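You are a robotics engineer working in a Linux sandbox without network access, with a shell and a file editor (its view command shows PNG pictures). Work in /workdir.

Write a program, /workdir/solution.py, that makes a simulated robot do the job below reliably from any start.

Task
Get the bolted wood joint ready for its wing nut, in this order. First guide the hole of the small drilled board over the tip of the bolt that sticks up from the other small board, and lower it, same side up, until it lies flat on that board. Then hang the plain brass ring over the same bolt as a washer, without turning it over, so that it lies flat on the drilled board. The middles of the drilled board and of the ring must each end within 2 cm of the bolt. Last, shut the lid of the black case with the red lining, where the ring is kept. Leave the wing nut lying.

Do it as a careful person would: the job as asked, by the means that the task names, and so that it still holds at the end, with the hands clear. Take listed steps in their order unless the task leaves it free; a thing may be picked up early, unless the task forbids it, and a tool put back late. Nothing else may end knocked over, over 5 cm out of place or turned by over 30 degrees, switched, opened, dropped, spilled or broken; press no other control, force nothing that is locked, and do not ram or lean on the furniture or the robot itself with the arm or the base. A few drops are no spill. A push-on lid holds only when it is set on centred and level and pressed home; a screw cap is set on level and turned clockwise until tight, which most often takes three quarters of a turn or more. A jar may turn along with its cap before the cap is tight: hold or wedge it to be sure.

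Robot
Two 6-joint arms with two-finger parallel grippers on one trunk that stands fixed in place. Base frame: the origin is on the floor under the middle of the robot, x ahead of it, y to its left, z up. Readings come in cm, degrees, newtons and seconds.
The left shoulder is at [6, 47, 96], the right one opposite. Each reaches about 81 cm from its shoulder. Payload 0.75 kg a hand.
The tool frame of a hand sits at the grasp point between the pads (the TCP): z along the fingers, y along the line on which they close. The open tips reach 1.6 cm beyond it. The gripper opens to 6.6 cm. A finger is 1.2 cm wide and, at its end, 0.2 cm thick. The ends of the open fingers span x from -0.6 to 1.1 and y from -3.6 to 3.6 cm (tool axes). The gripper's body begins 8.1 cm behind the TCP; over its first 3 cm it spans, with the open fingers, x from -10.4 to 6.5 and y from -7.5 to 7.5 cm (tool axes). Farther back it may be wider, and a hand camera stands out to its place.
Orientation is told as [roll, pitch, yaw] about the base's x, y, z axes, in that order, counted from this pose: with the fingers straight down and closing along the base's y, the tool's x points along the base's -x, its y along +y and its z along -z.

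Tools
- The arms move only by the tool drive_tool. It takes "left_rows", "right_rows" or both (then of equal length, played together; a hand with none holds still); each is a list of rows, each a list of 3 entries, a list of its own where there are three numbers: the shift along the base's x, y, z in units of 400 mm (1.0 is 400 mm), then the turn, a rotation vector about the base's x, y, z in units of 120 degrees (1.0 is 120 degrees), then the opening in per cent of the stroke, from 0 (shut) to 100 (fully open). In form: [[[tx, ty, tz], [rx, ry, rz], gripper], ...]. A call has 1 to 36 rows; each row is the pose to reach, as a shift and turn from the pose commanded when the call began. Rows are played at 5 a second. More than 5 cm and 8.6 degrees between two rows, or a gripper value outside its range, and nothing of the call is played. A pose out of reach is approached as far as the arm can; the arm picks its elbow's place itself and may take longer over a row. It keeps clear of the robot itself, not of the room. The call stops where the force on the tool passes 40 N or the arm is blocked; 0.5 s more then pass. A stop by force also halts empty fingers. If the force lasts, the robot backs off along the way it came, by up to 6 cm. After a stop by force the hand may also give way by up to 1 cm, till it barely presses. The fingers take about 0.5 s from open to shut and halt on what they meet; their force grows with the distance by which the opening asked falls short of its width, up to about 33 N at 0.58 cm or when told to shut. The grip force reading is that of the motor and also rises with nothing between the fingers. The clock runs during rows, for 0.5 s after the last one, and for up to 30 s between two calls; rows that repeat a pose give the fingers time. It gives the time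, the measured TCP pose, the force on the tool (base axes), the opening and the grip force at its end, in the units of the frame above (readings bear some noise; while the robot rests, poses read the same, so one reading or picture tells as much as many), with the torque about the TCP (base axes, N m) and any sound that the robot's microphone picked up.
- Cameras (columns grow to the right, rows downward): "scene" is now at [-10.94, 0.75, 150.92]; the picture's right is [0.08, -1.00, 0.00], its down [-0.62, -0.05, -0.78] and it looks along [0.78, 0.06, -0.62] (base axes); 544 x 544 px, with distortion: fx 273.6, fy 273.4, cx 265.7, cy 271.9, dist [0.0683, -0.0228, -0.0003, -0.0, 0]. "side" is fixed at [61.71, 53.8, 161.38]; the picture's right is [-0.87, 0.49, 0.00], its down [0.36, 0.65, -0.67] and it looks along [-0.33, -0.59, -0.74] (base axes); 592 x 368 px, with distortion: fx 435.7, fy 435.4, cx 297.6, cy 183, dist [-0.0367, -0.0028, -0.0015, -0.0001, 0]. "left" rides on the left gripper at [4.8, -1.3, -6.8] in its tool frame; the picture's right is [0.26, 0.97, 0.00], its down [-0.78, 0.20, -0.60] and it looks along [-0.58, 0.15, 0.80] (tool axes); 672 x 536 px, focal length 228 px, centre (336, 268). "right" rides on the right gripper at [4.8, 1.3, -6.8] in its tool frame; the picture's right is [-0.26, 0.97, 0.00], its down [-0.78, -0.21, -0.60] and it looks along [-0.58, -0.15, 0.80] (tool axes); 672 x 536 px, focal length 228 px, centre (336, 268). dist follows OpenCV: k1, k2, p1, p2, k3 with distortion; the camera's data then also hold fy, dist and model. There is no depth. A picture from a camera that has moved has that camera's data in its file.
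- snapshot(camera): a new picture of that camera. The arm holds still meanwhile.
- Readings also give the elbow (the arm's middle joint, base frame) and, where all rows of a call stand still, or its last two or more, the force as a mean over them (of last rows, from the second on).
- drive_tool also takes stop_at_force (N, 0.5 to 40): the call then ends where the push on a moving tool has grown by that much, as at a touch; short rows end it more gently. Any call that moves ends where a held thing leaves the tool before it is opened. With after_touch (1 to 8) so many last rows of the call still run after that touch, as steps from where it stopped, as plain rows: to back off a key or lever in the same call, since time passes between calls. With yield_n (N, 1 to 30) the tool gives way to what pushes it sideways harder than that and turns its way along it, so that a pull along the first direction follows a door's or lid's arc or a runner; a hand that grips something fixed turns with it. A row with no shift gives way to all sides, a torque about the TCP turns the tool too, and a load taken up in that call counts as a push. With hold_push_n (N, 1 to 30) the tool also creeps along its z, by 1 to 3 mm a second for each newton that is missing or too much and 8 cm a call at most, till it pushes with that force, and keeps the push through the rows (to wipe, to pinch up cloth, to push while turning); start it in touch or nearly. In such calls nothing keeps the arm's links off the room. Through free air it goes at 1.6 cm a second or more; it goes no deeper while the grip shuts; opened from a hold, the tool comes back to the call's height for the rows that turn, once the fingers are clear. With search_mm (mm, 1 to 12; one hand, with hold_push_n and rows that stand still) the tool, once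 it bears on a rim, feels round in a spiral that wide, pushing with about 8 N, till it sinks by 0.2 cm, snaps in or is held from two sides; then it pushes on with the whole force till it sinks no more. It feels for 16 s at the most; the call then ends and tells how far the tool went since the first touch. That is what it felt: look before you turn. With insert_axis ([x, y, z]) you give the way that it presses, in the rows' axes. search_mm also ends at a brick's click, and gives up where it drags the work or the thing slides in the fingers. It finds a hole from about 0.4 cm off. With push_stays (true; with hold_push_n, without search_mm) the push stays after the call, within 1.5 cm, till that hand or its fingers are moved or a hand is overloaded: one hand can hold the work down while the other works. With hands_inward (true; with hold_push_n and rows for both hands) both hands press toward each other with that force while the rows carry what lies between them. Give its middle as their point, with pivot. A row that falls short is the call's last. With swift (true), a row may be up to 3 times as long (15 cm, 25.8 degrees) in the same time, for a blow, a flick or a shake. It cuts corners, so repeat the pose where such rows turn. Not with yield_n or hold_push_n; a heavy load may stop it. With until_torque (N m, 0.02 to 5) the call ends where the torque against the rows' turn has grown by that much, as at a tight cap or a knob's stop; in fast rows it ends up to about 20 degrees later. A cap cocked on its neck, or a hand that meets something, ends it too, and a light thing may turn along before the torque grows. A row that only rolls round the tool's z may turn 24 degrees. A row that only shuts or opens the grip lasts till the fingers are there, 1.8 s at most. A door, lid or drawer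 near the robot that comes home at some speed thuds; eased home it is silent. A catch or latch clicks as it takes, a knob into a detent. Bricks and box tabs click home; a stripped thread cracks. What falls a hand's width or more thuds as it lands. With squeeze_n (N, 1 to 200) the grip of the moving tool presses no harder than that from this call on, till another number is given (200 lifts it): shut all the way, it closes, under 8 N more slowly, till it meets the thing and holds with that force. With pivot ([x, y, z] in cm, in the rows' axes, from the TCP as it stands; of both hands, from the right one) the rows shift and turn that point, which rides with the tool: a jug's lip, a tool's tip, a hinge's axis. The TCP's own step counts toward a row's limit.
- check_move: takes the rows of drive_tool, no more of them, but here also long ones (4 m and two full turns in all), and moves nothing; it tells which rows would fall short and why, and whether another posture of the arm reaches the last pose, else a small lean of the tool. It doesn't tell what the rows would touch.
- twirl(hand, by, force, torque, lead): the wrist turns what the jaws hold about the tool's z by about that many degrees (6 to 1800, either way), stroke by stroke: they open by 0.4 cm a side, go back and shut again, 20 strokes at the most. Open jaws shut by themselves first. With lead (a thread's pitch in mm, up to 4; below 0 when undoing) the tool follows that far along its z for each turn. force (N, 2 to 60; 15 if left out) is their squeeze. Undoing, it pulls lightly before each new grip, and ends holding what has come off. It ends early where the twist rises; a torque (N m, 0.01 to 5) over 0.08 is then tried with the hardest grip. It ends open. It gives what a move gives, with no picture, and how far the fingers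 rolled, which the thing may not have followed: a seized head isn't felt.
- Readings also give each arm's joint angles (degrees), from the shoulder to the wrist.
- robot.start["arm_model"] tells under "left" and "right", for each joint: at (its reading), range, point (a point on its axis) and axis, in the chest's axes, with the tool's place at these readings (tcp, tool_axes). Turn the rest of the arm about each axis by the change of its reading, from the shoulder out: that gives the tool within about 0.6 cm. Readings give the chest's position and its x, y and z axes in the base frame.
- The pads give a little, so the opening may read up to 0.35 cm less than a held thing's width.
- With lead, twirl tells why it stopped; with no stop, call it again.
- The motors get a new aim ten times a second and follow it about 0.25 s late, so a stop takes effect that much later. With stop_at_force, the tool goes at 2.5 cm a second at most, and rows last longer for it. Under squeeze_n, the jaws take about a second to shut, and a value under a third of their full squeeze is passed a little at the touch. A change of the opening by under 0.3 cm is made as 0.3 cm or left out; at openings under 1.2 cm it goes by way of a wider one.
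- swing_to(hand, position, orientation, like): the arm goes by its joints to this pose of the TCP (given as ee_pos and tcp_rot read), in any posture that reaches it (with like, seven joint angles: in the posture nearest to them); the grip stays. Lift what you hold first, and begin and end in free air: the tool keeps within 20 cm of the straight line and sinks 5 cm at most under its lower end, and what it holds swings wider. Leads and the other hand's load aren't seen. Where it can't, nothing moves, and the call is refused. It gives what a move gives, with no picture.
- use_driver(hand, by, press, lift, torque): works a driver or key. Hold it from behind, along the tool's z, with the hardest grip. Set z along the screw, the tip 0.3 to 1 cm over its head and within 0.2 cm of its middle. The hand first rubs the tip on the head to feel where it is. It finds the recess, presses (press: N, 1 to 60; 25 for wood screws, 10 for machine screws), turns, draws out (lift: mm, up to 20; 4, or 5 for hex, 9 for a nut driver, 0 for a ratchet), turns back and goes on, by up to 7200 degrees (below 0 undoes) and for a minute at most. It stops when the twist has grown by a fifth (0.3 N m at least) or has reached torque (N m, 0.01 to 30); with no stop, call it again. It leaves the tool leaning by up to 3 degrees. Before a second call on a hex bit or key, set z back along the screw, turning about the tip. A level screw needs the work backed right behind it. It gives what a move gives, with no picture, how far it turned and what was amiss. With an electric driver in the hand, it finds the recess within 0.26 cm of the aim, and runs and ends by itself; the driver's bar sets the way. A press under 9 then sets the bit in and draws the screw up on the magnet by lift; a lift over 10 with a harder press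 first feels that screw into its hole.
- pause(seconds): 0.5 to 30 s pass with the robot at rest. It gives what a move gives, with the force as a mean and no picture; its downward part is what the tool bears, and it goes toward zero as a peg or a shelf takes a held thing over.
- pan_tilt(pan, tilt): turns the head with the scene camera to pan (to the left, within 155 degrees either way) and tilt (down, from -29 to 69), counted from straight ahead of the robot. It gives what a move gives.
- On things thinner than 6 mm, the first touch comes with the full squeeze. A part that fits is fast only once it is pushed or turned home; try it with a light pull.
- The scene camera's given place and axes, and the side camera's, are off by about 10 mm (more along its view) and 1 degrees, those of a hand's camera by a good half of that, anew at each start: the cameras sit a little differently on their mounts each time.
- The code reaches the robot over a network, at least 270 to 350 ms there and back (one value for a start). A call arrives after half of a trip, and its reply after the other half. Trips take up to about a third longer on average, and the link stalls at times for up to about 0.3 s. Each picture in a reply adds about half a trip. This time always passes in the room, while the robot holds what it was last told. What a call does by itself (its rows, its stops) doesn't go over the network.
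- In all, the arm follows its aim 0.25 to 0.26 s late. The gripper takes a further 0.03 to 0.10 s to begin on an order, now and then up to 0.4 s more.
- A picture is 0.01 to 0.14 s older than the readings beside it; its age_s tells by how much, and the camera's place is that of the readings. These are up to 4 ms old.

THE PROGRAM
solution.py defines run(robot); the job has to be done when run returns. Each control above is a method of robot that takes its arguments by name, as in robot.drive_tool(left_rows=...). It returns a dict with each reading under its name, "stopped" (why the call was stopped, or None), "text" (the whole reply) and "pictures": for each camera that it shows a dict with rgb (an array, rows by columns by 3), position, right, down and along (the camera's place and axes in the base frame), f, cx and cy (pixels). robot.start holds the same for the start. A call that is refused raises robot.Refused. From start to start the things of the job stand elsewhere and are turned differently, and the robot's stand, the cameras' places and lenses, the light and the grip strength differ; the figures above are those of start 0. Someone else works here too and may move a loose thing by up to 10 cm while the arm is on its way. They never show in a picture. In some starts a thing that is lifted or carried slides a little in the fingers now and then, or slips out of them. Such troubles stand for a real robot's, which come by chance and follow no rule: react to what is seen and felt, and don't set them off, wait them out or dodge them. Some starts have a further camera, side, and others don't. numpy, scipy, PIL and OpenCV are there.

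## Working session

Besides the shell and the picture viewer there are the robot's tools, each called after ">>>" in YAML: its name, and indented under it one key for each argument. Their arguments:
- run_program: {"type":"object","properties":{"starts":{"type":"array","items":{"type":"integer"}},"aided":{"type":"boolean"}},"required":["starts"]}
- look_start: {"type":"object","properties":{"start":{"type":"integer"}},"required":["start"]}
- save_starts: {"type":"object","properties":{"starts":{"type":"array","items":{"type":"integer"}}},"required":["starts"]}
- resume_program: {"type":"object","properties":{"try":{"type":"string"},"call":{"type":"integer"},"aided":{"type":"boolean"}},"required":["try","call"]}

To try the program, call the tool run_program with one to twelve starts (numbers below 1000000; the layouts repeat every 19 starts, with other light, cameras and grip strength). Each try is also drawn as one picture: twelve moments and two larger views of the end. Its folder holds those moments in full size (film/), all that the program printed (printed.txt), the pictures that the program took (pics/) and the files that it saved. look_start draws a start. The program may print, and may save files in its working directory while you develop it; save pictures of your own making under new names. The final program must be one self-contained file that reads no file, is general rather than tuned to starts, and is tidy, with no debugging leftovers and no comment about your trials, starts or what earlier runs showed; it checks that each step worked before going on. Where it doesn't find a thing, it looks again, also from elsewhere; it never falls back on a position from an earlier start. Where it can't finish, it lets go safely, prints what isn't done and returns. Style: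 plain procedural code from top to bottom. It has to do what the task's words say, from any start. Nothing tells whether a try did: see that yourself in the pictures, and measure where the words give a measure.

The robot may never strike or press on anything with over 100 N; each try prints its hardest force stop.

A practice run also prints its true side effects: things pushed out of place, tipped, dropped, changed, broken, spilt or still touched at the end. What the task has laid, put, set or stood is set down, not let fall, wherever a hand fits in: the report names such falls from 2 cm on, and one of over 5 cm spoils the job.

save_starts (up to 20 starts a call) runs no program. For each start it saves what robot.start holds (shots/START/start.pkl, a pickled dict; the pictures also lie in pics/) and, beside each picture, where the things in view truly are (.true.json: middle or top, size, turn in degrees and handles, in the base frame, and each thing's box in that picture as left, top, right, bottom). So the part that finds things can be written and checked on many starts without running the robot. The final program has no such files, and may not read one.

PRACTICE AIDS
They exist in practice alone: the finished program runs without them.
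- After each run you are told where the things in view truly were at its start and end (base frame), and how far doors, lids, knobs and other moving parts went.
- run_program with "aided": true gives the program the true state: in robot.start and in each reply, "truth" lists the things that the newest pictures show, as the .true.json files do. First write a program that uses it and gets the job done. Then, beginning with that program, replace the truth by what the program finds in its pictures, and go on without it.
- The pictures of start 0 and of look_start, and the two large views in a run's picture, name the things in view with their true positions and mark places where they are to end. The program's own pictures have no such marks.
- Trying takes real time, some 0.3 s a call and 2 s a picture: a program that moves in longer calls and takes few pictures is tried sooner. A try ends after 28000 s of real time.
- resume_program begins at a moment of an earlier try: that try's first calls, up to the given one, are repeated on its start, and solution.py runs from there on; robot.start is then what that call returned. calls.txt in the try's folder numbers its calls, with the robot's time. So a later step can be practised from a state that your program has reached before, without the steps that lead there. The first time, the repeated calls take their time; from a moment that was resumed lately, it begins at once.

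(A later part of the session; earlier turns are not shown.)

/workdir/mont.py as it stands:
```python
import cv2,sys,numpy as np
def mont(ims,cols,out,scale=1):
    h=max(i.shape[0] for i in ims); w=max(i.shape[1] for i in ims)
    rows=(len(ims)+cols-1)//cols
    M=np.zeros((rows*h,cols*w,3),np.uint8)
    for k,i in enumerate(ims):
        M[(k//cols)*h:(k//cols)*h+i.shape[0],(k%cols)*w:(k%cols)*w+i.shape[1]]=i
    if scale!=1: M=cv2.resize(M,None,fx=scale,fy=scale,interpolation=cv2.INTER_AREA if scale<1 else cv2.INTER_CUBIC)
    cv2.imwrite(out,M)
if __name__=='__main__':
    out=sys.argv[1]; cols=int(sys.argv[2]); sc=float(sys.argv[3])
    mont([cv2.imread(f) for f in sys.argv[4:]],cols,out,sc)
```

```bash
cd /workdir; ls runs/002_start1 runs/002_start1/film; ls runs/002_start1/pics | wc -l; cut -c1-260 runs/002_start1/printed.txt | head -100; head -20 runs/002_start1/calls.txt | cut -c1-200
```

```text
runs/002_start1:
calls.txt
data.pkl
film
film.png
pics
printed.txt
solution.py

runs/002_start1/film:
00_0s.png
01_13s.png
02_19s.png
03_30s.png
04_31s.png
05_42s.png
06_47s.png
07_58s.png
08_64s.png
09_75s.png
10_80s.png
11_89s.png
94
mv right [-11.9   -5.42   5.3 ] [ 0.4 -0.4 -0.1] -> [22.38, -29.73, 116.24] [-0.2, -0.2, 0.0] [46.7, -19.7, 0.0, 90.3, -0.2, 109.4, 46.7] F [10.1, 7.4, 9.9] op 6.6 None []
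t: 1.7
left_ee_pos: [27.71, 8.82, 113.26]
left_tcp_rot: [0.6, 0.3, -0.1]
left_wrist_force: [-5.1, 8.8, -9.2]
left_moment: [-0.32, -0.27, 0.04]
left_opening: 6.6
left_grip_force: 0.0
left_joint angles: [60.4, 21.2, 0.0, 46.4, 0.0, 113.1, 60.3]
left_elbow: [14.1, 32.69, 121.82]
right_ee_pos: [22.38, -29.73, 116.24]
right_tcp_rot: [-0.2, -0.2, 0.0]
right_wrist_force: [10.1, 7.4, 9.9]
right_moment: [0.21, -0.32, 0.01]
right_opening: 6.6
right_grip_force: 0.1
right_joint angles: [46.7, -19.7, 0.0, 90.3, -0.2, 109.4, 46.7]
right_elbow: [2.91, -50.29, 126.31]
right joints allow a turn about the tool's z of: [120.0, -220.0]
chest position: [0.01, -0.01, 95.98]
chest axes: [[1.0, 0.0, 0.0], [0.0, 1.0, 0.0], [0.0, 0.0, 1.0]]
head pan, tilt: [-1.0, 36.5]
['stopped', 'text', 't', 'left_ee_pos', 'left_tcp_rot', 'left_wrist_force', 'left_moment', 'left_opening', 'left_grip_force', 'left_joint angles', 'left_elbow', 'right_ee_pos', 'right_tcp_rot', 'right_wrist_force', 'right_moment', 'right_opening', 'right_grip_
mv left [ 2.29  5.18 -1.26] [-0.6 -0.3  0.1] -> [30.15, 13.55, 111.33] [1.0, 0.7, 0.1] [54.2, 13.2, 0.0, 62.3, 0.0, 105.7, 54.3] F [12.5, -18.2, 11.6] op 6.6 None []
{'stopped': None, 'text': 'taken', 'taken': '', 'truth': [{'name': 'drilled board', 'centre': [44.2, 20.6, 80.9], 'size': [5.0, 14.0, 1.9], 'yaw': -90.0, 'tilt': 0, 'foot_top_z': [80.0, 81.9]}, {'name': 'board with bolt', 'centre': [49.9, 4.2, 83.1], 'size': [
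mv left [0. 0. 0.] [ -1.3   0.2 -90.1] -> [30.03, 14.04, 111.59] [-3.0, 0.2, -89.5] [52.8, 12.8, 0.0, 62.6, 2.4, 106.6, -36.1] F [-5.1, 7.7, -10.7] op 6.6 None []
mv left [0. 0. 0.] [ -2.5  -2.2 -90.5] -> [30.02, 14.11, 111.87] [-0.4, -2.6, 179.8] [53.0, 12.8, 0.0, 62.0, 1.9, 107.1, -126.7] F [-3.5, 3.1, -6.1] op 6.6 None []
mv left [ 9.03 -1.71 -7.87] [ -0.5 -32.6   0.1] -> [38.91, 12.35, 103.48] [-0.7, 29.6, 179.0] [56.4, 11.5, 0.0, 84.9, -26.4, 68.5, -117.9] F [9.3, -11.9, 5.2] op 6.6 None []
mv left [0.14 0.05 0.52] [-0.6 -0.4  0.7] -> [39.03, 12.37, 103.51] [-0.5, 30.1, 179.4] [56.5, 11.5, 0.0, 85.0, -26.9, 68.2, -117.3] F [4.2, -7.1, -1.4] op 6.6 None []
mv left [0.02 6.03 0.49] [-0.4  0.1  0.3] -> [39.18, 18.25, 104.46] [0.1, 29.9, -179.7] [51.1, 2.4, 0.0, 95.2, -25.4, 64.8, -121.3] F [9.6, -14.2, 4.4] op 6.6 None []
mv left [-0.13  0.15 -0.46] [ 0.1 -0.1 -0.3] -> [39.05, 18.4, 104.04] [0.1, 29.7, -180.0] [51.0, 2.1, 0.0, 96.3, -25.3, 64.0, -121.4] F [8.8, -15.5, 4.4] op 6.6 None []
mv left [ 6.   -6.   -6.04] [ 0.1 -0.3  0. ] -> [44.52, 12.72, 98.84] [1.0, 30.7, -180.0] [50.2, 18.1, 0.0, 84.8, -26.6, 58.5, -119.8] F [-10.6, 11.6, -1.8] op 6.6 None []
mv left [ 0.53 -0.32 -0.84] [0.9 0.7 0.5] -> [45.18, 12.26, 97.96] [0.4, 30.5, -179.9] [50.0, 20.3, 0.0, 83.0, -26.9, 58.6, -119.5] F [-11.0, 13.2, -3.3] op 6.6 None []
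mv left [-0.98  8.34 -4.96] [0.3 0.5 0.1] -> [44.18, 20.65, 92.05] [-1.1, 28.9, 179.6] [43.1, 13.2, 0.0, 105.3, -29.5, 44.0, -118.8] F [11.2, -11.7, -1.9] op 6.6 None []
mv left [ 0.02 -0.05  0.95] [-1.  -1.1 -0.1] -> [44.21, 20.73, 92.93] [0.0, 30.0, -179.9] [43.0, 11.8, 0.0, 105.8, -29.8, 43.4, -118.5] F [11.4, -11.6, -1.7] op 6.6 None []
mv left [-1.01 -0.13 -5.93] [-0.  -0.  -0.1] -> [43.46, 20.92, 88.6] [1.6, 31.3, -178.7] [43.6, 14.6, 0.0, 112.1, -37.5, 34.8, -107.9] F [1.8, -1.4, 6.5] op 6.6 None []
mv left [-0.26 -0.32 -1.6 ] [ 1.4  1.3 -0.5] -> [42.99, 20.76, 86.66] [-0.2, 29.8, 179.9] [44.2, 17.1, 0.0, 112.1, -37.9, 34.6, -107.3] F [-7.5, 8.3, 3.2] op 6.6 None []
mv left [ 1.21 -0.16  6.34] [-0.2 -0.2  0. ] -> [43.91, 20.37, 91.18] [-2.0, 28.5, 178.7] [43.7, 14.3, 0.0, 105.4, -30.1, 43.8, -118.2] F [-0.6, -0.9, -9.7] op 6.6 None []
mv left [0.29 0.23 1.82] [-1.8 -1.5  0.3] -> [44.2, 20.55, 92.82] [-0.1, 29.7, -179.9] [43.1, 12.2, 0.0, 105.3, -29.5, 43.8, -118.6] F [-0.1, -0.5, -9.7] op 6.6 None []
mv left [  0.7  -11.35   2.18] [-0.1 -0.3 -0.1] -> [45.15, 9.31, 96.76] [1.6, 31.7, -179.3] [52.4, 24.5, 0.0, 79.2, -28.5, 58.0, -116.0] F [-11.2, 15.1, -3.8] op 6.6 None []
mv left [-0.25 -0.11 -1.76] [1.4 1.7 0.1] -> [44.98, 9.19, 95.29] [0.5, 30.3, -179.6] [52.5, 26.1, 0.0, 79.0, -27.8, 58.4, -116.0] F [-6.4, 9.7, -0.8] op 6.6 None []
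mv left [ 3.92 -4.99 -5.29] [ 0.4  0.3 -0.1] -> [48.76, 4.36, 89.68] [-0.5, 29.9, 179.4] [52.5, 42.6, 0.0, 61.0, -27.3, 60.3, -117.6] F [-15.7, 19.2, -2.1] op 6.6 None []
mv left [ 0.14 -0.16  0.32] [-0.4 -0.1  0.4] -> [48.91, 4.07, 89.95] [0.0, 29.9, 179.9] [52.5, 43.1, 0.0, 59.6, -26.9, 60.8, -117.8] F [-14.9, 19.9, -1.8] op 6.6 None []
mv left [-4.01  5.13  5.05] [ -0.   -0.1 -24.9] -> [45.02, 8.88, 93.39] [-0.5, 28.3, 155.4] [48.5, 23.8, 0.0, 85.9, -16.3, 45.4, -147.1] F [12.5, -16.3, -0.5] op 6.6 None []
mv left [-0.12  0.32  1.61] [-1.1 -1.4 -0.6] -> [44.96, 9.17, 94.95] [0.2, 29.9, 154.6] [48.2, 21.5, 0.0, 87.0, -15.7, 44.7, -148.8] F [11.4, -15.8, -0.5] op 6.6 None []
mv left [ 3.94 -4.97 -4.95] [ 0.1 -0.2  0.5] -> [48.8, 4.67, 91.41] [0.9, 31.2, 155.5] [48.4, 34.4, 0.0, 72.9, -16.1, 44.6, -147.7] F [-13.2, 17.2, -2.0] op 6.6 None []
mv left [ 0.1  -0.47 -1.41] [ 1.2  0.8 -0. ] -> [49.02, 4.12, 90.05] [0.0, 30.0, 155.1] [48.7, 37.1, 0.0, 70.4, -16.3, 45.8, -147.6] F [-13.8, 18.1, -0.8] op 6.6 None []
mv left [0.1 0.  0. ] [0. 0. 0.] -> [49.04, 4.05, 90.08] [0.1, 30.0, 155.1] [48.7, 37.2, 0.0, 70.2, -16.3, 45.9, -147.6] F [-11.4, 14.8, 0.0] op 6.6 None []
mv left [0.1 0.  0. ] [0. 0. 0.] -> [49.07, 4.02, 90.09] [0.0, 30.1, 155.1] [48.7, 37.3, 0.0, 70.0, -16.3, 46.0, -147.6] F [-14.7, 16.6, -2.0] op 6.6 None []
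mv left [0.1 0.  0. ] [0. 0. 0.] -> [49.18, 3.94, 90.09] [0.0, 30.1, 155.1] [48.7, 37.5, 0.0, 69.5, -16.3, 46.2, -147.7] F [-14.9, 16.8, -1.5] op 6.6 None []
mv left [0.1 0.  0. ] [0. 0. 0.] -> [49.22, 3.89, 90.09] [0.0, 30.1, 155.0] [48.7, 37.6, 0.0, 69.3, -16.2, 46.2, -147.9] F [-14.9, 17.3, -1.6] op 6.6 None []
mv left [-0.1  0.   0. ] [0. 0. 0.] -> [49.23, 3.87, 90.13] [0.0, 30.1, 155.0] [48.7, 37.7, 0.0, 69.2, -16.2, 46.3, -147.9] F [-14.5, 15.4, -0.4] op 6.6 None []
mv left [-0.1  0.   0. ] [0. 0. 0.] -> [49.24, 3.87, 90.13] [0.0, 30.1, 155.0] [48.7, 37.7, 0.0, 69.2, -16.2, 46.3, -147.9] F [4.7, -5.8, 4.1] op 6.6 None []
mv left [-0.1  0.   0. ] [0. 0. 0.] -> [49.22, 3.87, 90.07] [0.0, 30.1, 155.1] [48.7, 37.7, 0.0, 69.3, -16.2, 46.3, -147.8] F [5.6, -4.9, 3.5] op 6.6 None []
mv left [-0.1  0.   0. ] [0. 0. 0.] -> [49.19, 3.88, 90.02] [0.0, 30.0, 155.1] [48.7, 37.7, 0.0, 69.3, -16.3, 46.2, -147.7] F [5.9, -5.8, 4.1] op 6.6 None []
mv left [-0.1  0.   0. ] [0. 0. 0.] -> [49.01, 3.93, 89.78] [-0.2, 29.7, 155.1] [48.9, 37.7, 0.0, 69.7, -16.4, 46.2, -147.5] F [8.4, -8.1, 3.5] op 6.6 None []
mv left [-0.1  0.   0. ] [0. 0. 0.] -> [48.89, 4.08, 89.45] [-0.3, 29.4, 155.0] [48.9, 37.7, 0.0, 70.2, -16.5, 46.1, -147.4] F [9.8, -10.1, 2.6] op 6.6 None []
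mv left [0.  0.1 0. ] [0. 0. 0.] -> [48.85, 4.1, 89.4] [-0.3, 29.4, 155.0] [48.9, 37.7, 0.0, 70.4, -16.5, 46.0, -147.3] F [8.9, -8.9, 2.0] op 6.6 None []
mv left [0.  0.1 0. ] [0. 0. 0.] -> [48.78, 4.15, 89.25] [-0.4, 29.3, 154.9] [48.9, 37.7, 0.0, 70.6, -16.5, 45.8, -147.3] F [10.3, -11.6, 2.3] op 6.6 None []
mv left [0.  0.1 0. ] [0. 0. 0.] -> [48.76, 4.16, 89.22] [-0.4, 29.2, 154.9] [48.9, 37.7, 0.0, 70.7, -16.5, 45.8, -147.3] F [9.7, -10.8, 1.4] op 6.6 None []
mv left [0.  0.1 0. ] [0. 0. 0.] -> [48.66, 4.26, 89.02] [-0.5, 29.1, 154.8] [48.9, 37.6, 0.0, 71.1, -16.5, 45.6, -147.3] F [10.7, -13.1, 0.9] op 6.6 None []
mv left [ 0.  -0.1  0. ] [0. 0. 0.] -> [48.66, 4.28, 89.01] [-0.5, 29.0, 154.8] [48.9, 37.6, 0.0, 71.2, -16.5, 45.6, -147.3] F [2.3, -3.0, -1.0] op 6.6 None []
mv left [ 0.  -0.1  0. ] [0. 0. 0.] -> [48.66, 4.28, 89.03] [-0.5, 29.1, 154.8] [48.9, 37.6, 0.0, 71.2, -16.5, 45.6, -147.3] F [2.1, -2.9, -0.9] op 6.6 None []
mv left [ 0.  -0.1  0. ] [0. 0. 0.] -> [48.68, 4.25, 89.07] [-0.5, 29.1, 154.8] [48.9, 37.6, 0.0, 71.1, -16.5, 45.6, -147.3] F [-9.9, 10.5, -3.8] op 6.6 None []
mv left [ 0.  -0.1  0. ] [0. 0. 0.] -> [48.74, 4.19, 89.18] [-0.4, 29.2, 154.8] [48.9, 37.6, 0.0, 70.9, -16.5, 45.7, -147.3] F [-9.5, 12.2, -3.0] op 6.6 None []
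mv left [ 0.  -0.1  0. ] [0. 0. 0.] -> [48.7, 4.12, 89.23] [-0.4, 29.3, 154.8] [49.0, 37.6, 0.0, 70.8, -16.5, 45.8, -147.3] F [-8.6, 11.7, -3.8] op 6.6 None []
mv left [ 0.  -0.1  0. ] [0. 0. 0.] -> [48.75, 4.03, 89.44] [-0.3, 29.4, 154.9] [49.0, 37.6, 0.0, 70.4, -16.5, 46.0, -147.3] F [-9.4, 12.8, -3.0] op 6.6 None []
mv left [0.  0.  0.2] [0. 0. 0.] -> [48.77, 3.97, 89.58] [-0.4, 29.4, 154.9] [49.0, 37.6, 0.0, 70.1, -16.5, 46.3, -147.3] F [-9.4, 12.6, -3.4] op 6.6 None []
mv left [0.  0.  0.2] [0. 0. 0.] -> [48.76, 3.99, 89.6] [-0.4, 29.3, 154.9] [49.1, 37.6, 0.0, 70.1, -16.5, 46.5, -147.3] F [-8.9, 11.4, -3.4] op 6.6 None []
mv left [0.  0.  0.2] [0. 0. 0.] -> [48.78, 3.95, 89.74] [-0.4, 29.3, 155.0] [49.1, 37.6, 0.0, 69.8, -16.4, 46.8, -147.4] F [-9.5, 11.2, -4.4] op 6.6 None []
mv left [0.  0.  0.2] [0. 0. 0.] -> [48.77, 3.94, 89.89] [-0.4, 29.2, 155.0] [49.1, 37.6, 0.0, 69.4, -16.3, 47.2, -147.5] F [-10.6, 11.7, -4.5] op 6.6 None []
mv left [ 0.   0.  -0.2] [0. 0. 0.] -> [48.85, 3.9, 90.04] [-0.4, 29.3, 155.0] [49.1, 37.6, 0.0, 69.2, -16.3, 47.3, -147.5] F [-2.6, 3.7, -1.3] op 6.6 None []
mv left [ 0.   0.  -0.2] [0. 0. 0.] -> [48.86, 3.86, 90.07] [-0.3, 29.4, 155.0] [49.1, 37.6, 0.0, 69.1, -16.3, 47.2, -147.5] F [-0.3, 0.4, 1.2] op 6.6 None []
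mv left [ 0.   0.  -0.2] [0. 0. 0.] -> [48.89, 3.77, 90.09] [-0.2, 29.6, 155.0] [49.1, 37.6, 0.0, 69.1, -16.3, 47.0, -147.5] F [-1.0, 0.4, 2.3] op 6.6 None []
mv left [ 0.   0.  -0.2] [0. 0. 0.] -> [48.94, 3.7, 90.12] [0.0, 29.9, 155.1] [49.1, 37.6, 0.0, 69.2, -16.4, 46.6, -147.3] F [5.9, -6.5, 3.8] op 6.6 None []
{'stopped': None, 'text': 'left hand would fall short: row 1 (row 1: the arm is stretched; short by 9.2 cm and 0.0 degrees; no clear posture reaches the last pose from here)', 'left hand would fall short': 'row 1 (row 1: the arm is stretched; short by 9.2 cm a
1 1.7 s drive_tool
2 3.0 s drive_tool
3 3.3 s snapshot
4 6.8 s drive_tool
5 10.1 s drive_tool
6 10.4 s snapshot
7 12.7 s drive_tool
8 13.8 s drive_tool
9 14.1 s snapshot
10 15.8 s drive_tool
11 16.8 s drive_tool
12 17.2 s snapshot
13 19.0 s drive_tool
14 20.1 s drive_tool
15 20.4 s snapshot
16 22.3 s drive_tool
17 23.3 s drive_tool
18 23.7 s snapshot
19 25.3 s drive_tool
20 26.3 s drive_tool
```

View /workdir/runs/002_start1/film.png

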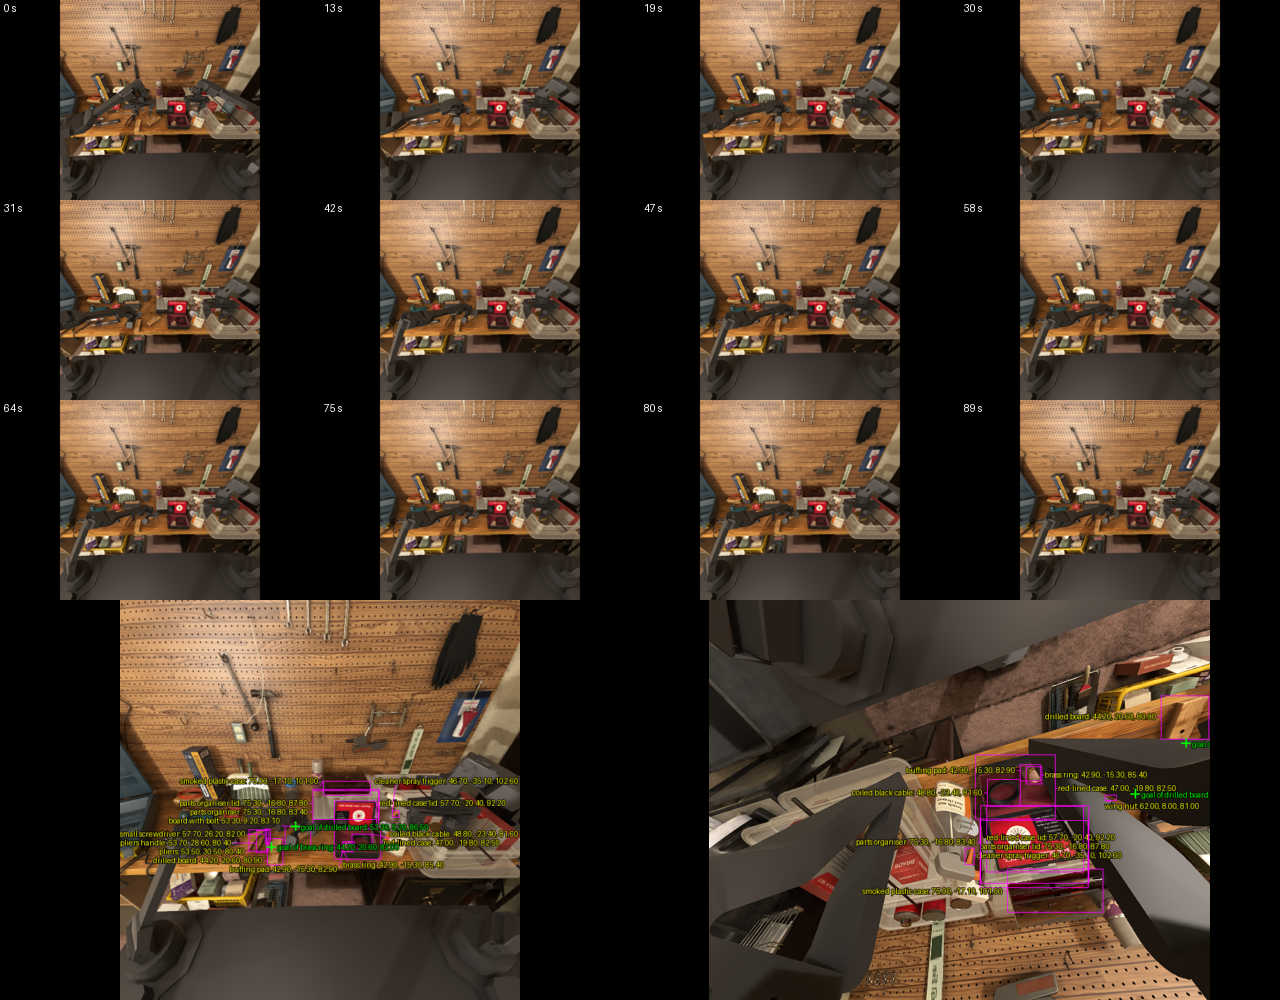

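```bash
cd /workdir; ls runs/002_start1/pics | head -40 | tr '\n' ' '; python3 - <<'E'
import pickle,cv2
from mont import mont
D=pickle.load(open('runs/002_start1/data.pkl','rb'))
P=D['pics']
for i,p in enumerate(P[:16]): print(i,p['cam'],p['tag'],p['position'],[t['centre'] for t in p['read']['truth'] if t['name']=='board with bolt'], list(p['read']))
mont([P[i]['rgb'][:,:,::-1] for i in (2,4,5,6,12,13)],3,'v/a.png')
mont([P[i]['rgb'][:,:,::-1] for i in (8,14)],2,'v/b.png',1.5)
E
```

```text
000_left.json 000_left.png 000_right.json 000_right.png 000_scene.json 000_scene.png 000_side.json 000_side.png 003_left.json 003_left.png 007_left.json 007_left.png 011_left.json 011_left.png 014_left.json 014_left.png 018_left.json 018_left.png 021_left.json 021_left.png 025_left.json 025_left.png 028_left.json 028_left.png 029_side.json 029_side.png 031_scene.json 031_scene.png 034_left.json 034_left.png 038_left.json 038_left.png 041_left.json 041_left.png 045_left.json 045_left.png 046_side.json 046_side.png 048_left.json 048_left.png 0 left nat [ 25.53  12.31 118.11] [[49.9, 4.2, 83.1]] ['stopped', 'text', 'taken', 'truth']
1 left flip0 [ 35.08  15.38 118.43] [[49.9, 4.2, 83.1]] ['stopped', 'text', 'taken', 'truth']
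2 left a [ 39.76  13.67 111.77] [[49.9, 4.2, 83.1]] ['stopped', 'text', 'taken', 'truth']
3 left a [ 39.81  19.82 112.21] [[49.9, 4.2, 83.1]] ['stopped', 'text', 'taken', 'truth']
4 left a [ 45.91  13.62 106.19] [[49.9, 4.2, 83.1]] ['stopped', 'text', 'taken', 'truth']
5 left a [ 44.93  22.08 101.17] [[49.9, 4.2, 83.1]] ['stopped', 'text', 'taken', 'truth']
6 left a [43.78 22.08 94.91] [[49.9, 4.2, 83.1]] ['stopped', 'text', 'taken', 'truth']
7 left a [ 44.99  21.9  101.2 ] [[49.9, 4.2, 83.1]] ['stopped', 'text', 'taken', 'truth']
8 side  [ 20.56  64.96 147.88] [[49.9, 4.2, 83.1]] ['stopped', 'text', 'taken', 'truth']
9 scene  [-10.76  -0.18 151.26] [[49.9, 4.2, 83.1]] ['stopped', 'text', 'taken', 'truth']
10 left b [ 45.67  10.62 103.49] [[49.9, 4.2, 83.1]] ['stopped', 'text', 'taken', 'truth']
11 left b [49.67  5.41 98.19] [[49.9, 4.2, 83.1]] ['stopped', 'text', 'taken', 'truth']
12 left b [ 46.18  10.12 103.17] [[53.3, 9.2, 83.1]] ['stopped', 'text', 'taken', 'truth']
13 left b [50.24  5.04 98.29] [[53.3, 9.2, 83.1]] ['stopped', 'text', 'taken', 'truth']
14 side  [ 20.56  64.96 147.88] [[53.3, 9.2, 83.1]] ['stopped', 'text', 'taken', 'truth']
15 left small [50.25  5.   98.32] [[53.3, 9.2, 83.1]] ['stopped', 'text', 'taken', 'truth']
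```

View /workdir/v/a.png

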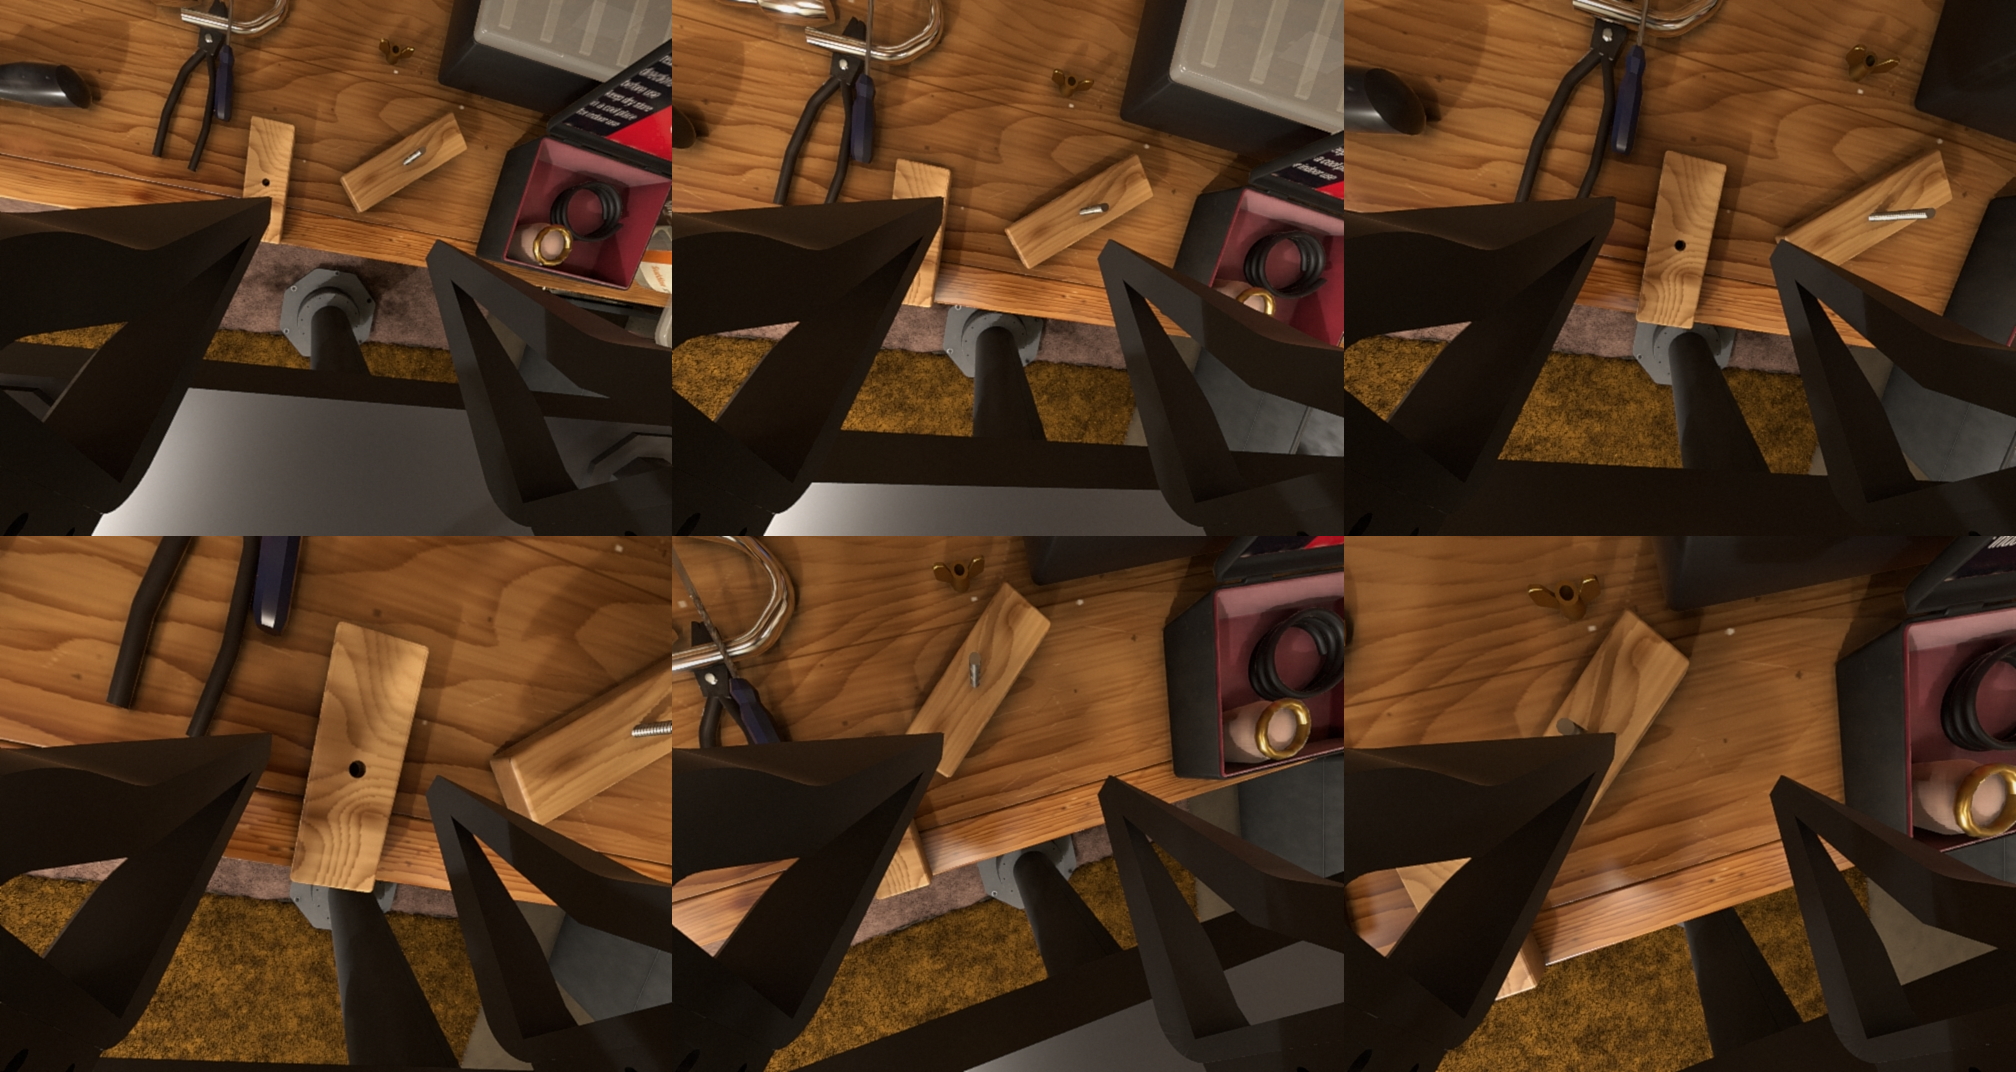

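View /workdir/v/b.png

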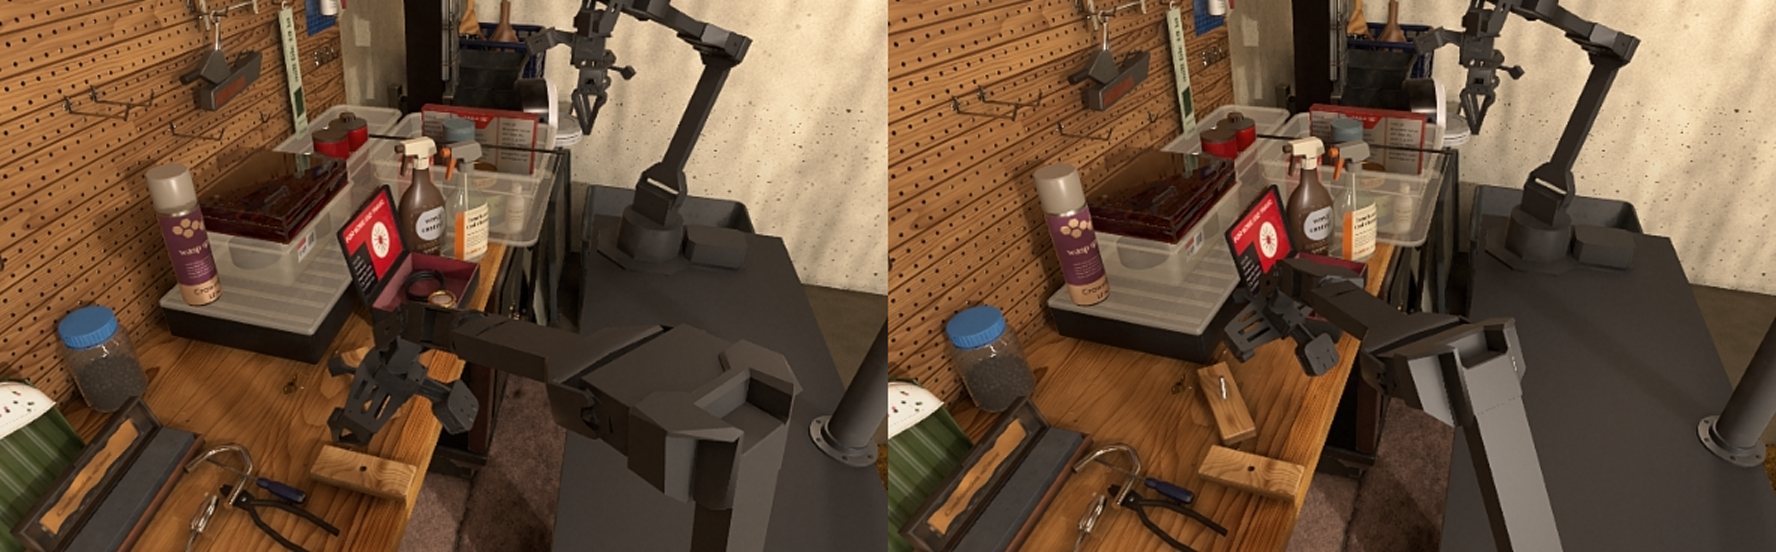

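```bash
cd /workdir; python3 - <<'E'
import pickle,cv2,numpy as np
from mont import mont
D=pickle.load(open('runs/002_start1/data.pkl','rb'))
P=D['pics']
ims=[P[5]['rgb'],P[12]['rgb']]+[pickle.load(open(f'shots/{s}/start.pkl','rb'))['pictures']['left']['rgb'] for s in (5,3)]
out=[]
for im in ims:
    f=cv2.GaussianBlur(im.astype(np.float32),(0,0),0.8)+4
    L=np.log(f)
    a=L[...,1]-L[...,0]; b=L[...,2]-L[...,1]
    g=lambda x,lo,hi: cv2.cvtColor(np.clip((x-lo)/(hi-lo)*255,0,255).astype(np.uint8),cv2.COLOR_GRAY2BGR)[20:340,130:630]
    out+=[im[20:340,130:630,::-1],g(a,-0.7,-0.2),g(b,-1.1,-0.4)]
mont(out,3,'v/a.png')
E
```

```text
(no output)
```

View /workdir/v/a.png

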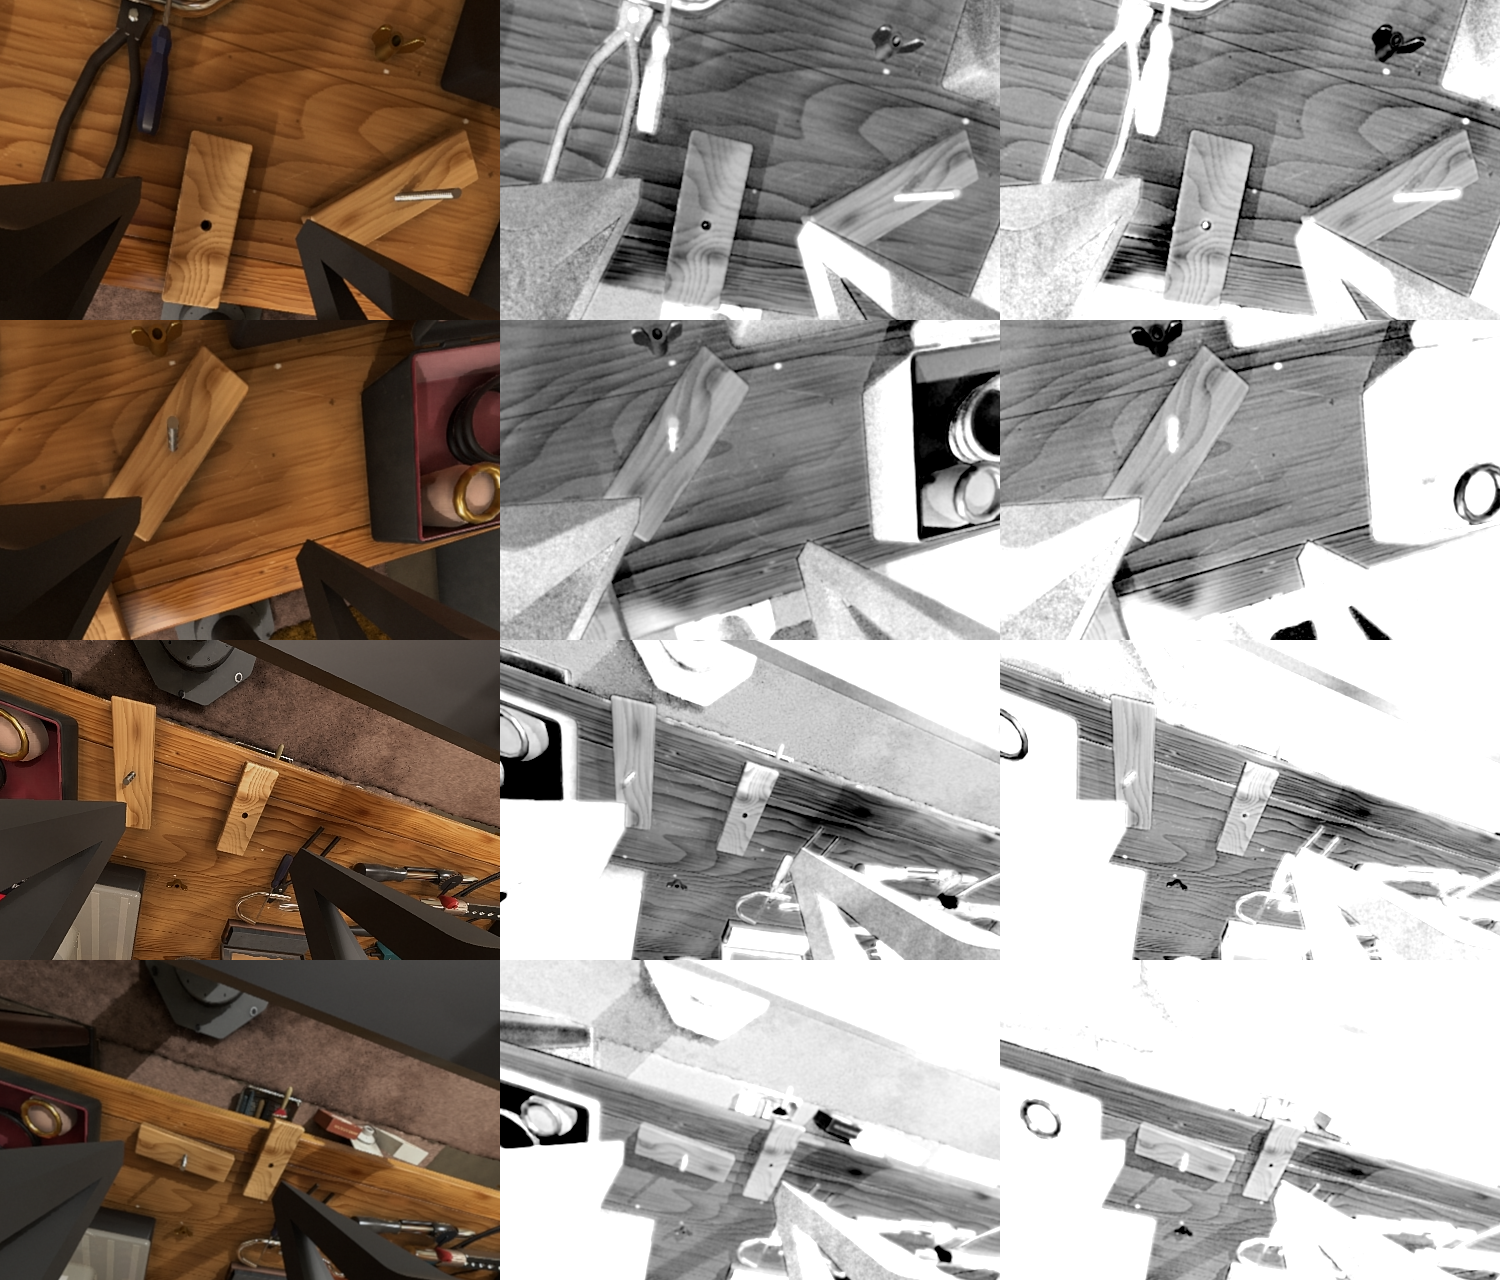

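```bash
cd /workdir; cat > dev/vis0.py <<'E'
import numpy as np, cv2
from scipy.spatial.transform import Rotation as Rot
from scipy.optimize import least_squares
from scipy.ndimage import gaussian_filter1d

def view(p):
    R=np.array([p['right'],p['down'],p['along']],float).T
    u,_,vt=np.linalg.svd(R)
    rgb=np.asarray(p['rgb']).astype(np.float32)
    return dict(c=np.array(p['position'],float),R=u@vt,f=p['f'],o=np.array([p['cx']-.5,p['cy']-.5]),rgb=rgb,
                pale=rgb@np.float32([-0.42,1,0.2]))
def project(v,P):
    X=(np.asarray(P,float)-v['c'])@v['R']
    return v['f']*X[...,:2]/np.maximum(X[...,2:],0.1)+v['o']
def onplane(v,uv,z):
    uv=np.asarray(uv,float)
    d=np.concatenate([(uv-v['o'])/v['f'],np.ones(uv.shape[:-1]+(1,))],-1)@v['R'].T
    return v['c']+d*((z-v['c'][2])/d[...,2:])
def sample(img,uv):
    uv=uv.astype(np.float32); sh=uv.shape[:-1]
    m=uv.reshape(-1,sh[-1],2)
    return cv2.remap(img,m[...,0],m[...,1],cv2.INTER_LINEAR,borderValue=(np.nan,)*3).reshape(sh+img.shape[2:])
def moved(v,x):
    w=dict(v); w['c']=v['c']+x[:3]; w['R']=Rot.from_rotvec(x[3:6],degrees=True).as_matrix()@v['R']; return w
def outline(c,yaw,L,W=5.0):
    a=np.array([np.cos(np.radians(yaw)),np.sin(np.radians(yaw)),0]); b=np.array([-a[1],a[0],0])
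    P=[];T=[];N=[]
    for n,t,dn,dt,k in ((b,a,W/2,L/2,10),(-b,a,W/2,L/2,10),(a,b,L/2,W/2,4),(-a,b,L/2,W/2,4)):
        h=(dt-.3)/k
        for s in (np.arange(k)*2+1-k)*h: P.append(c+n*dn+t*s);T.append(t*h);N.append(n)
    return np.array(P),np.array(T),np.array(N)
def edges(v,P,T,N,reach):
    p=project(v,P); t=project(v,P+T)-p
    n=np.stack([-t[:,1],t[:,0]],1); n/=np.linalg.norm(n,axis=1)[:,None]
    n*=np.sign(((project(v,P+.1*N)-p)*n).sum(1))[:,None]
    s=np.arange(-reach-6,reach+6.01,.5)
    uv=p[:,None,None]+s[None,:,None,None]*n[:,None,None]+np.linspace(-1,1,9)[None,None,:,None]*t[:,None,None]
    prof=sample(v['pale'],uv).mean(2)
    g=-gaussian_filter1d(prof,1.6,axis=1,order=1)*4; w=-gaussian_filter1d(prof,4,axis=1,order=1,truncate=3)*10
    sc=np.nan_to_num(g+w)[:,12:-12]; g=np.nan_to_num(g)
    k=sc.argmax(1)+12; i=np.arange(len(p))
    a,b,c=g[i,k-1],g[i,k],g[i,k+1]
    off=s[k]+.5*np.clip(.5*(a-c)/np.minimum(a-2*b+c,-1e-6),-1,1)
    col=sample(v['rgb'],p[:,None]+(off[:,None]+np.array([-3,3]))[...,None]*n[:,None])
    lev=np.nan_to_num(prof[i,k-6],nan=1)
    ok=(sc.max(1)>0.12*lev)&(col[:,0,0]>1.2*col[:,0,1])&(col[:,0,0]>70)&(col[:,1,0]>45)
    return p+off[:,None]*n,n,ok
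def fitcam(v,P,T,N,reaches=(14,8,4,3,2)):
    x=np.zeros(6)
    for reach in reaches:
        q,n,ok=edges(moved(v,x),P,T,N,reach)
        f=lambda x: np.r_[((project(moved(v,x),P)-q)*n).sum(1)[ok],x[:3]*.2,x[3:]*.06]
        x=least_squares(f,x,loss='soft_l1' if reach>4 else 'cauchy',f_scale=max(.4,reach/8)).x
    r=f(x)[:-6]
    return x,q[ok],r
E
cat > dev/an1.py <<'E'
import pickle,sys; sys.path[:0]=['.','dev']
from vis0 import *
from mont import mont
np.set_printoptions(precision=2,suppress=True,linewidth=200)
D=pickle.load(open(sys.argv[1]+'/data.pkl','rb')); out=[]
for i,p in enumerate(D['pics'][:16]):
    if p['cam'] not in('left','right'): continue
    v=view(p); T={t['name']:t for t in p['read']['truth']}
    O=[]
    for n,L,dy in (('drilled board',14,90),('board with bolt',16,0)):
        if n in T: O.append(outline(np.r_[T[n]['centre'][:2],81.9],T[n]['yaw']+dy,L))
    P,Tn,N=[np.concatenate(a) for a in zip(*O)]
    x,q,r=fitcam(v,P,Tn,N,(25,18,12,8,4,3,2))
    w=moved(v,x)
    tcp=np.array(p['last'][p['cam']+'_ee_pos']); e=w['c']+w['R']@v['R'].T@(tcp-v['c'])-tcp
    print(i,tcp,'dc',x[:3],'rot',x[3:],'dtcp',e,len(r),np.median(abs(r)).round(2))
    im=p['rgb'][:,:,::-1].copy()
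    for a in project(v,P): cv2.circle(im,tuple(np.round(a).astype(int)),1,(255,0,0),-1)
    for a in project(w,P): cv2.circle(im,tuple(np.round(a).astype(int)),2,(0,255,0),-1)
    for a in q: cv2.circle(im,tuple(np.round(a).astype(int)),1,(0,0,255),-1)
    out.append(im[:400])
mont(out[:12],3,'v/a.png',0.9)
E
python3 dev/an1.py runs/002_start1
```

```text
0 [ 30.15  13.55 111.33] dc [ 3.47 -0.39  2.65] rot [-1.89  7.23 -3.62] dtcp [ 2.64 -0.89  2.08] 49 0.18
1 [ 30.02  14.11 111.87] dc [ 0.41 -0.69  0.72] rot [-0.83 -2.06 -2.08] dtcp [ 0.6  -0.61  0.56] 7 0.16
2 [ 39.03  12.37 103.51] dc [ 1.03  0.03 -0.01] rot [ 1.51  4.26 -2.61] dtcp [0.37 0.3  0.04] 51 0.18
3 [ 39.05  18.4  104.04] dc [-0.37  0.59 -0.61] rot [ 0.51  1.64 -2.88] dtcp [-0.67  0.71 -0.6 ] 55 0.17
4 [45.18 12.26 97.96] dc [-0.53  0.25 -0.53] rot [ 1.49  0.86 -2.41] dtcp [-0.7   0.5  -0.55] 47 0.21
5 [44.21 20.73 92.93] dc [ 0.3   0.94 -0.52] rot [ 0.09  2.56 -1.85] dtcp [-0.12  0.98 -0.48] 47 0.14
6 [42.99 20.76 86.66] dc [-0.19  0.86 -0.48] rot [ 0.96  0.86 -1.37] dtcp [-0.35  1.02 -0.48] 39 0.12
7 [44.2  20.55 92.82] dc [ 0.34  0.97 -0.51] rot [-0.01  2.73 -1.93] dtcp [-0.1   1.   -0.46] 47 0.12
10 [44.98  9.19 95.29] dc [ 0.08  0.94 -0.52] rot [ 0.2   2.24 -2.71] dtcp [-0.31  1.01 -0.49] 39 0.13
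11 [48.91  4.07 89.95] dc [ 0.03  0.95 -0.5 ] rot [ 0.14  2.13 -2.69] dtcp [-0.34  1.01 -0.47] 36 0.21
12 [44.96  9.17 94.95] dc [ 1.07 -0.27 -0.44] rot [ 2.45  2.44 -2.14] dtcp [ 0.69  0.14 -0.41] 32 0.17
13 [49.02  4.12 90.05] dc [ 0.95  0.09 -0.94] rot [ 2.36  2.01 -1.73] dtcp [ 0.64  0.47 -0.92] 22 0.23
15 [49.04  4.05 90.08] dc [ 0.93  0.12 -0.95] rot [ 2.33  1.97 -1.71] dtcp [ 0.62  0.5  -0.93] 23 0.36
```

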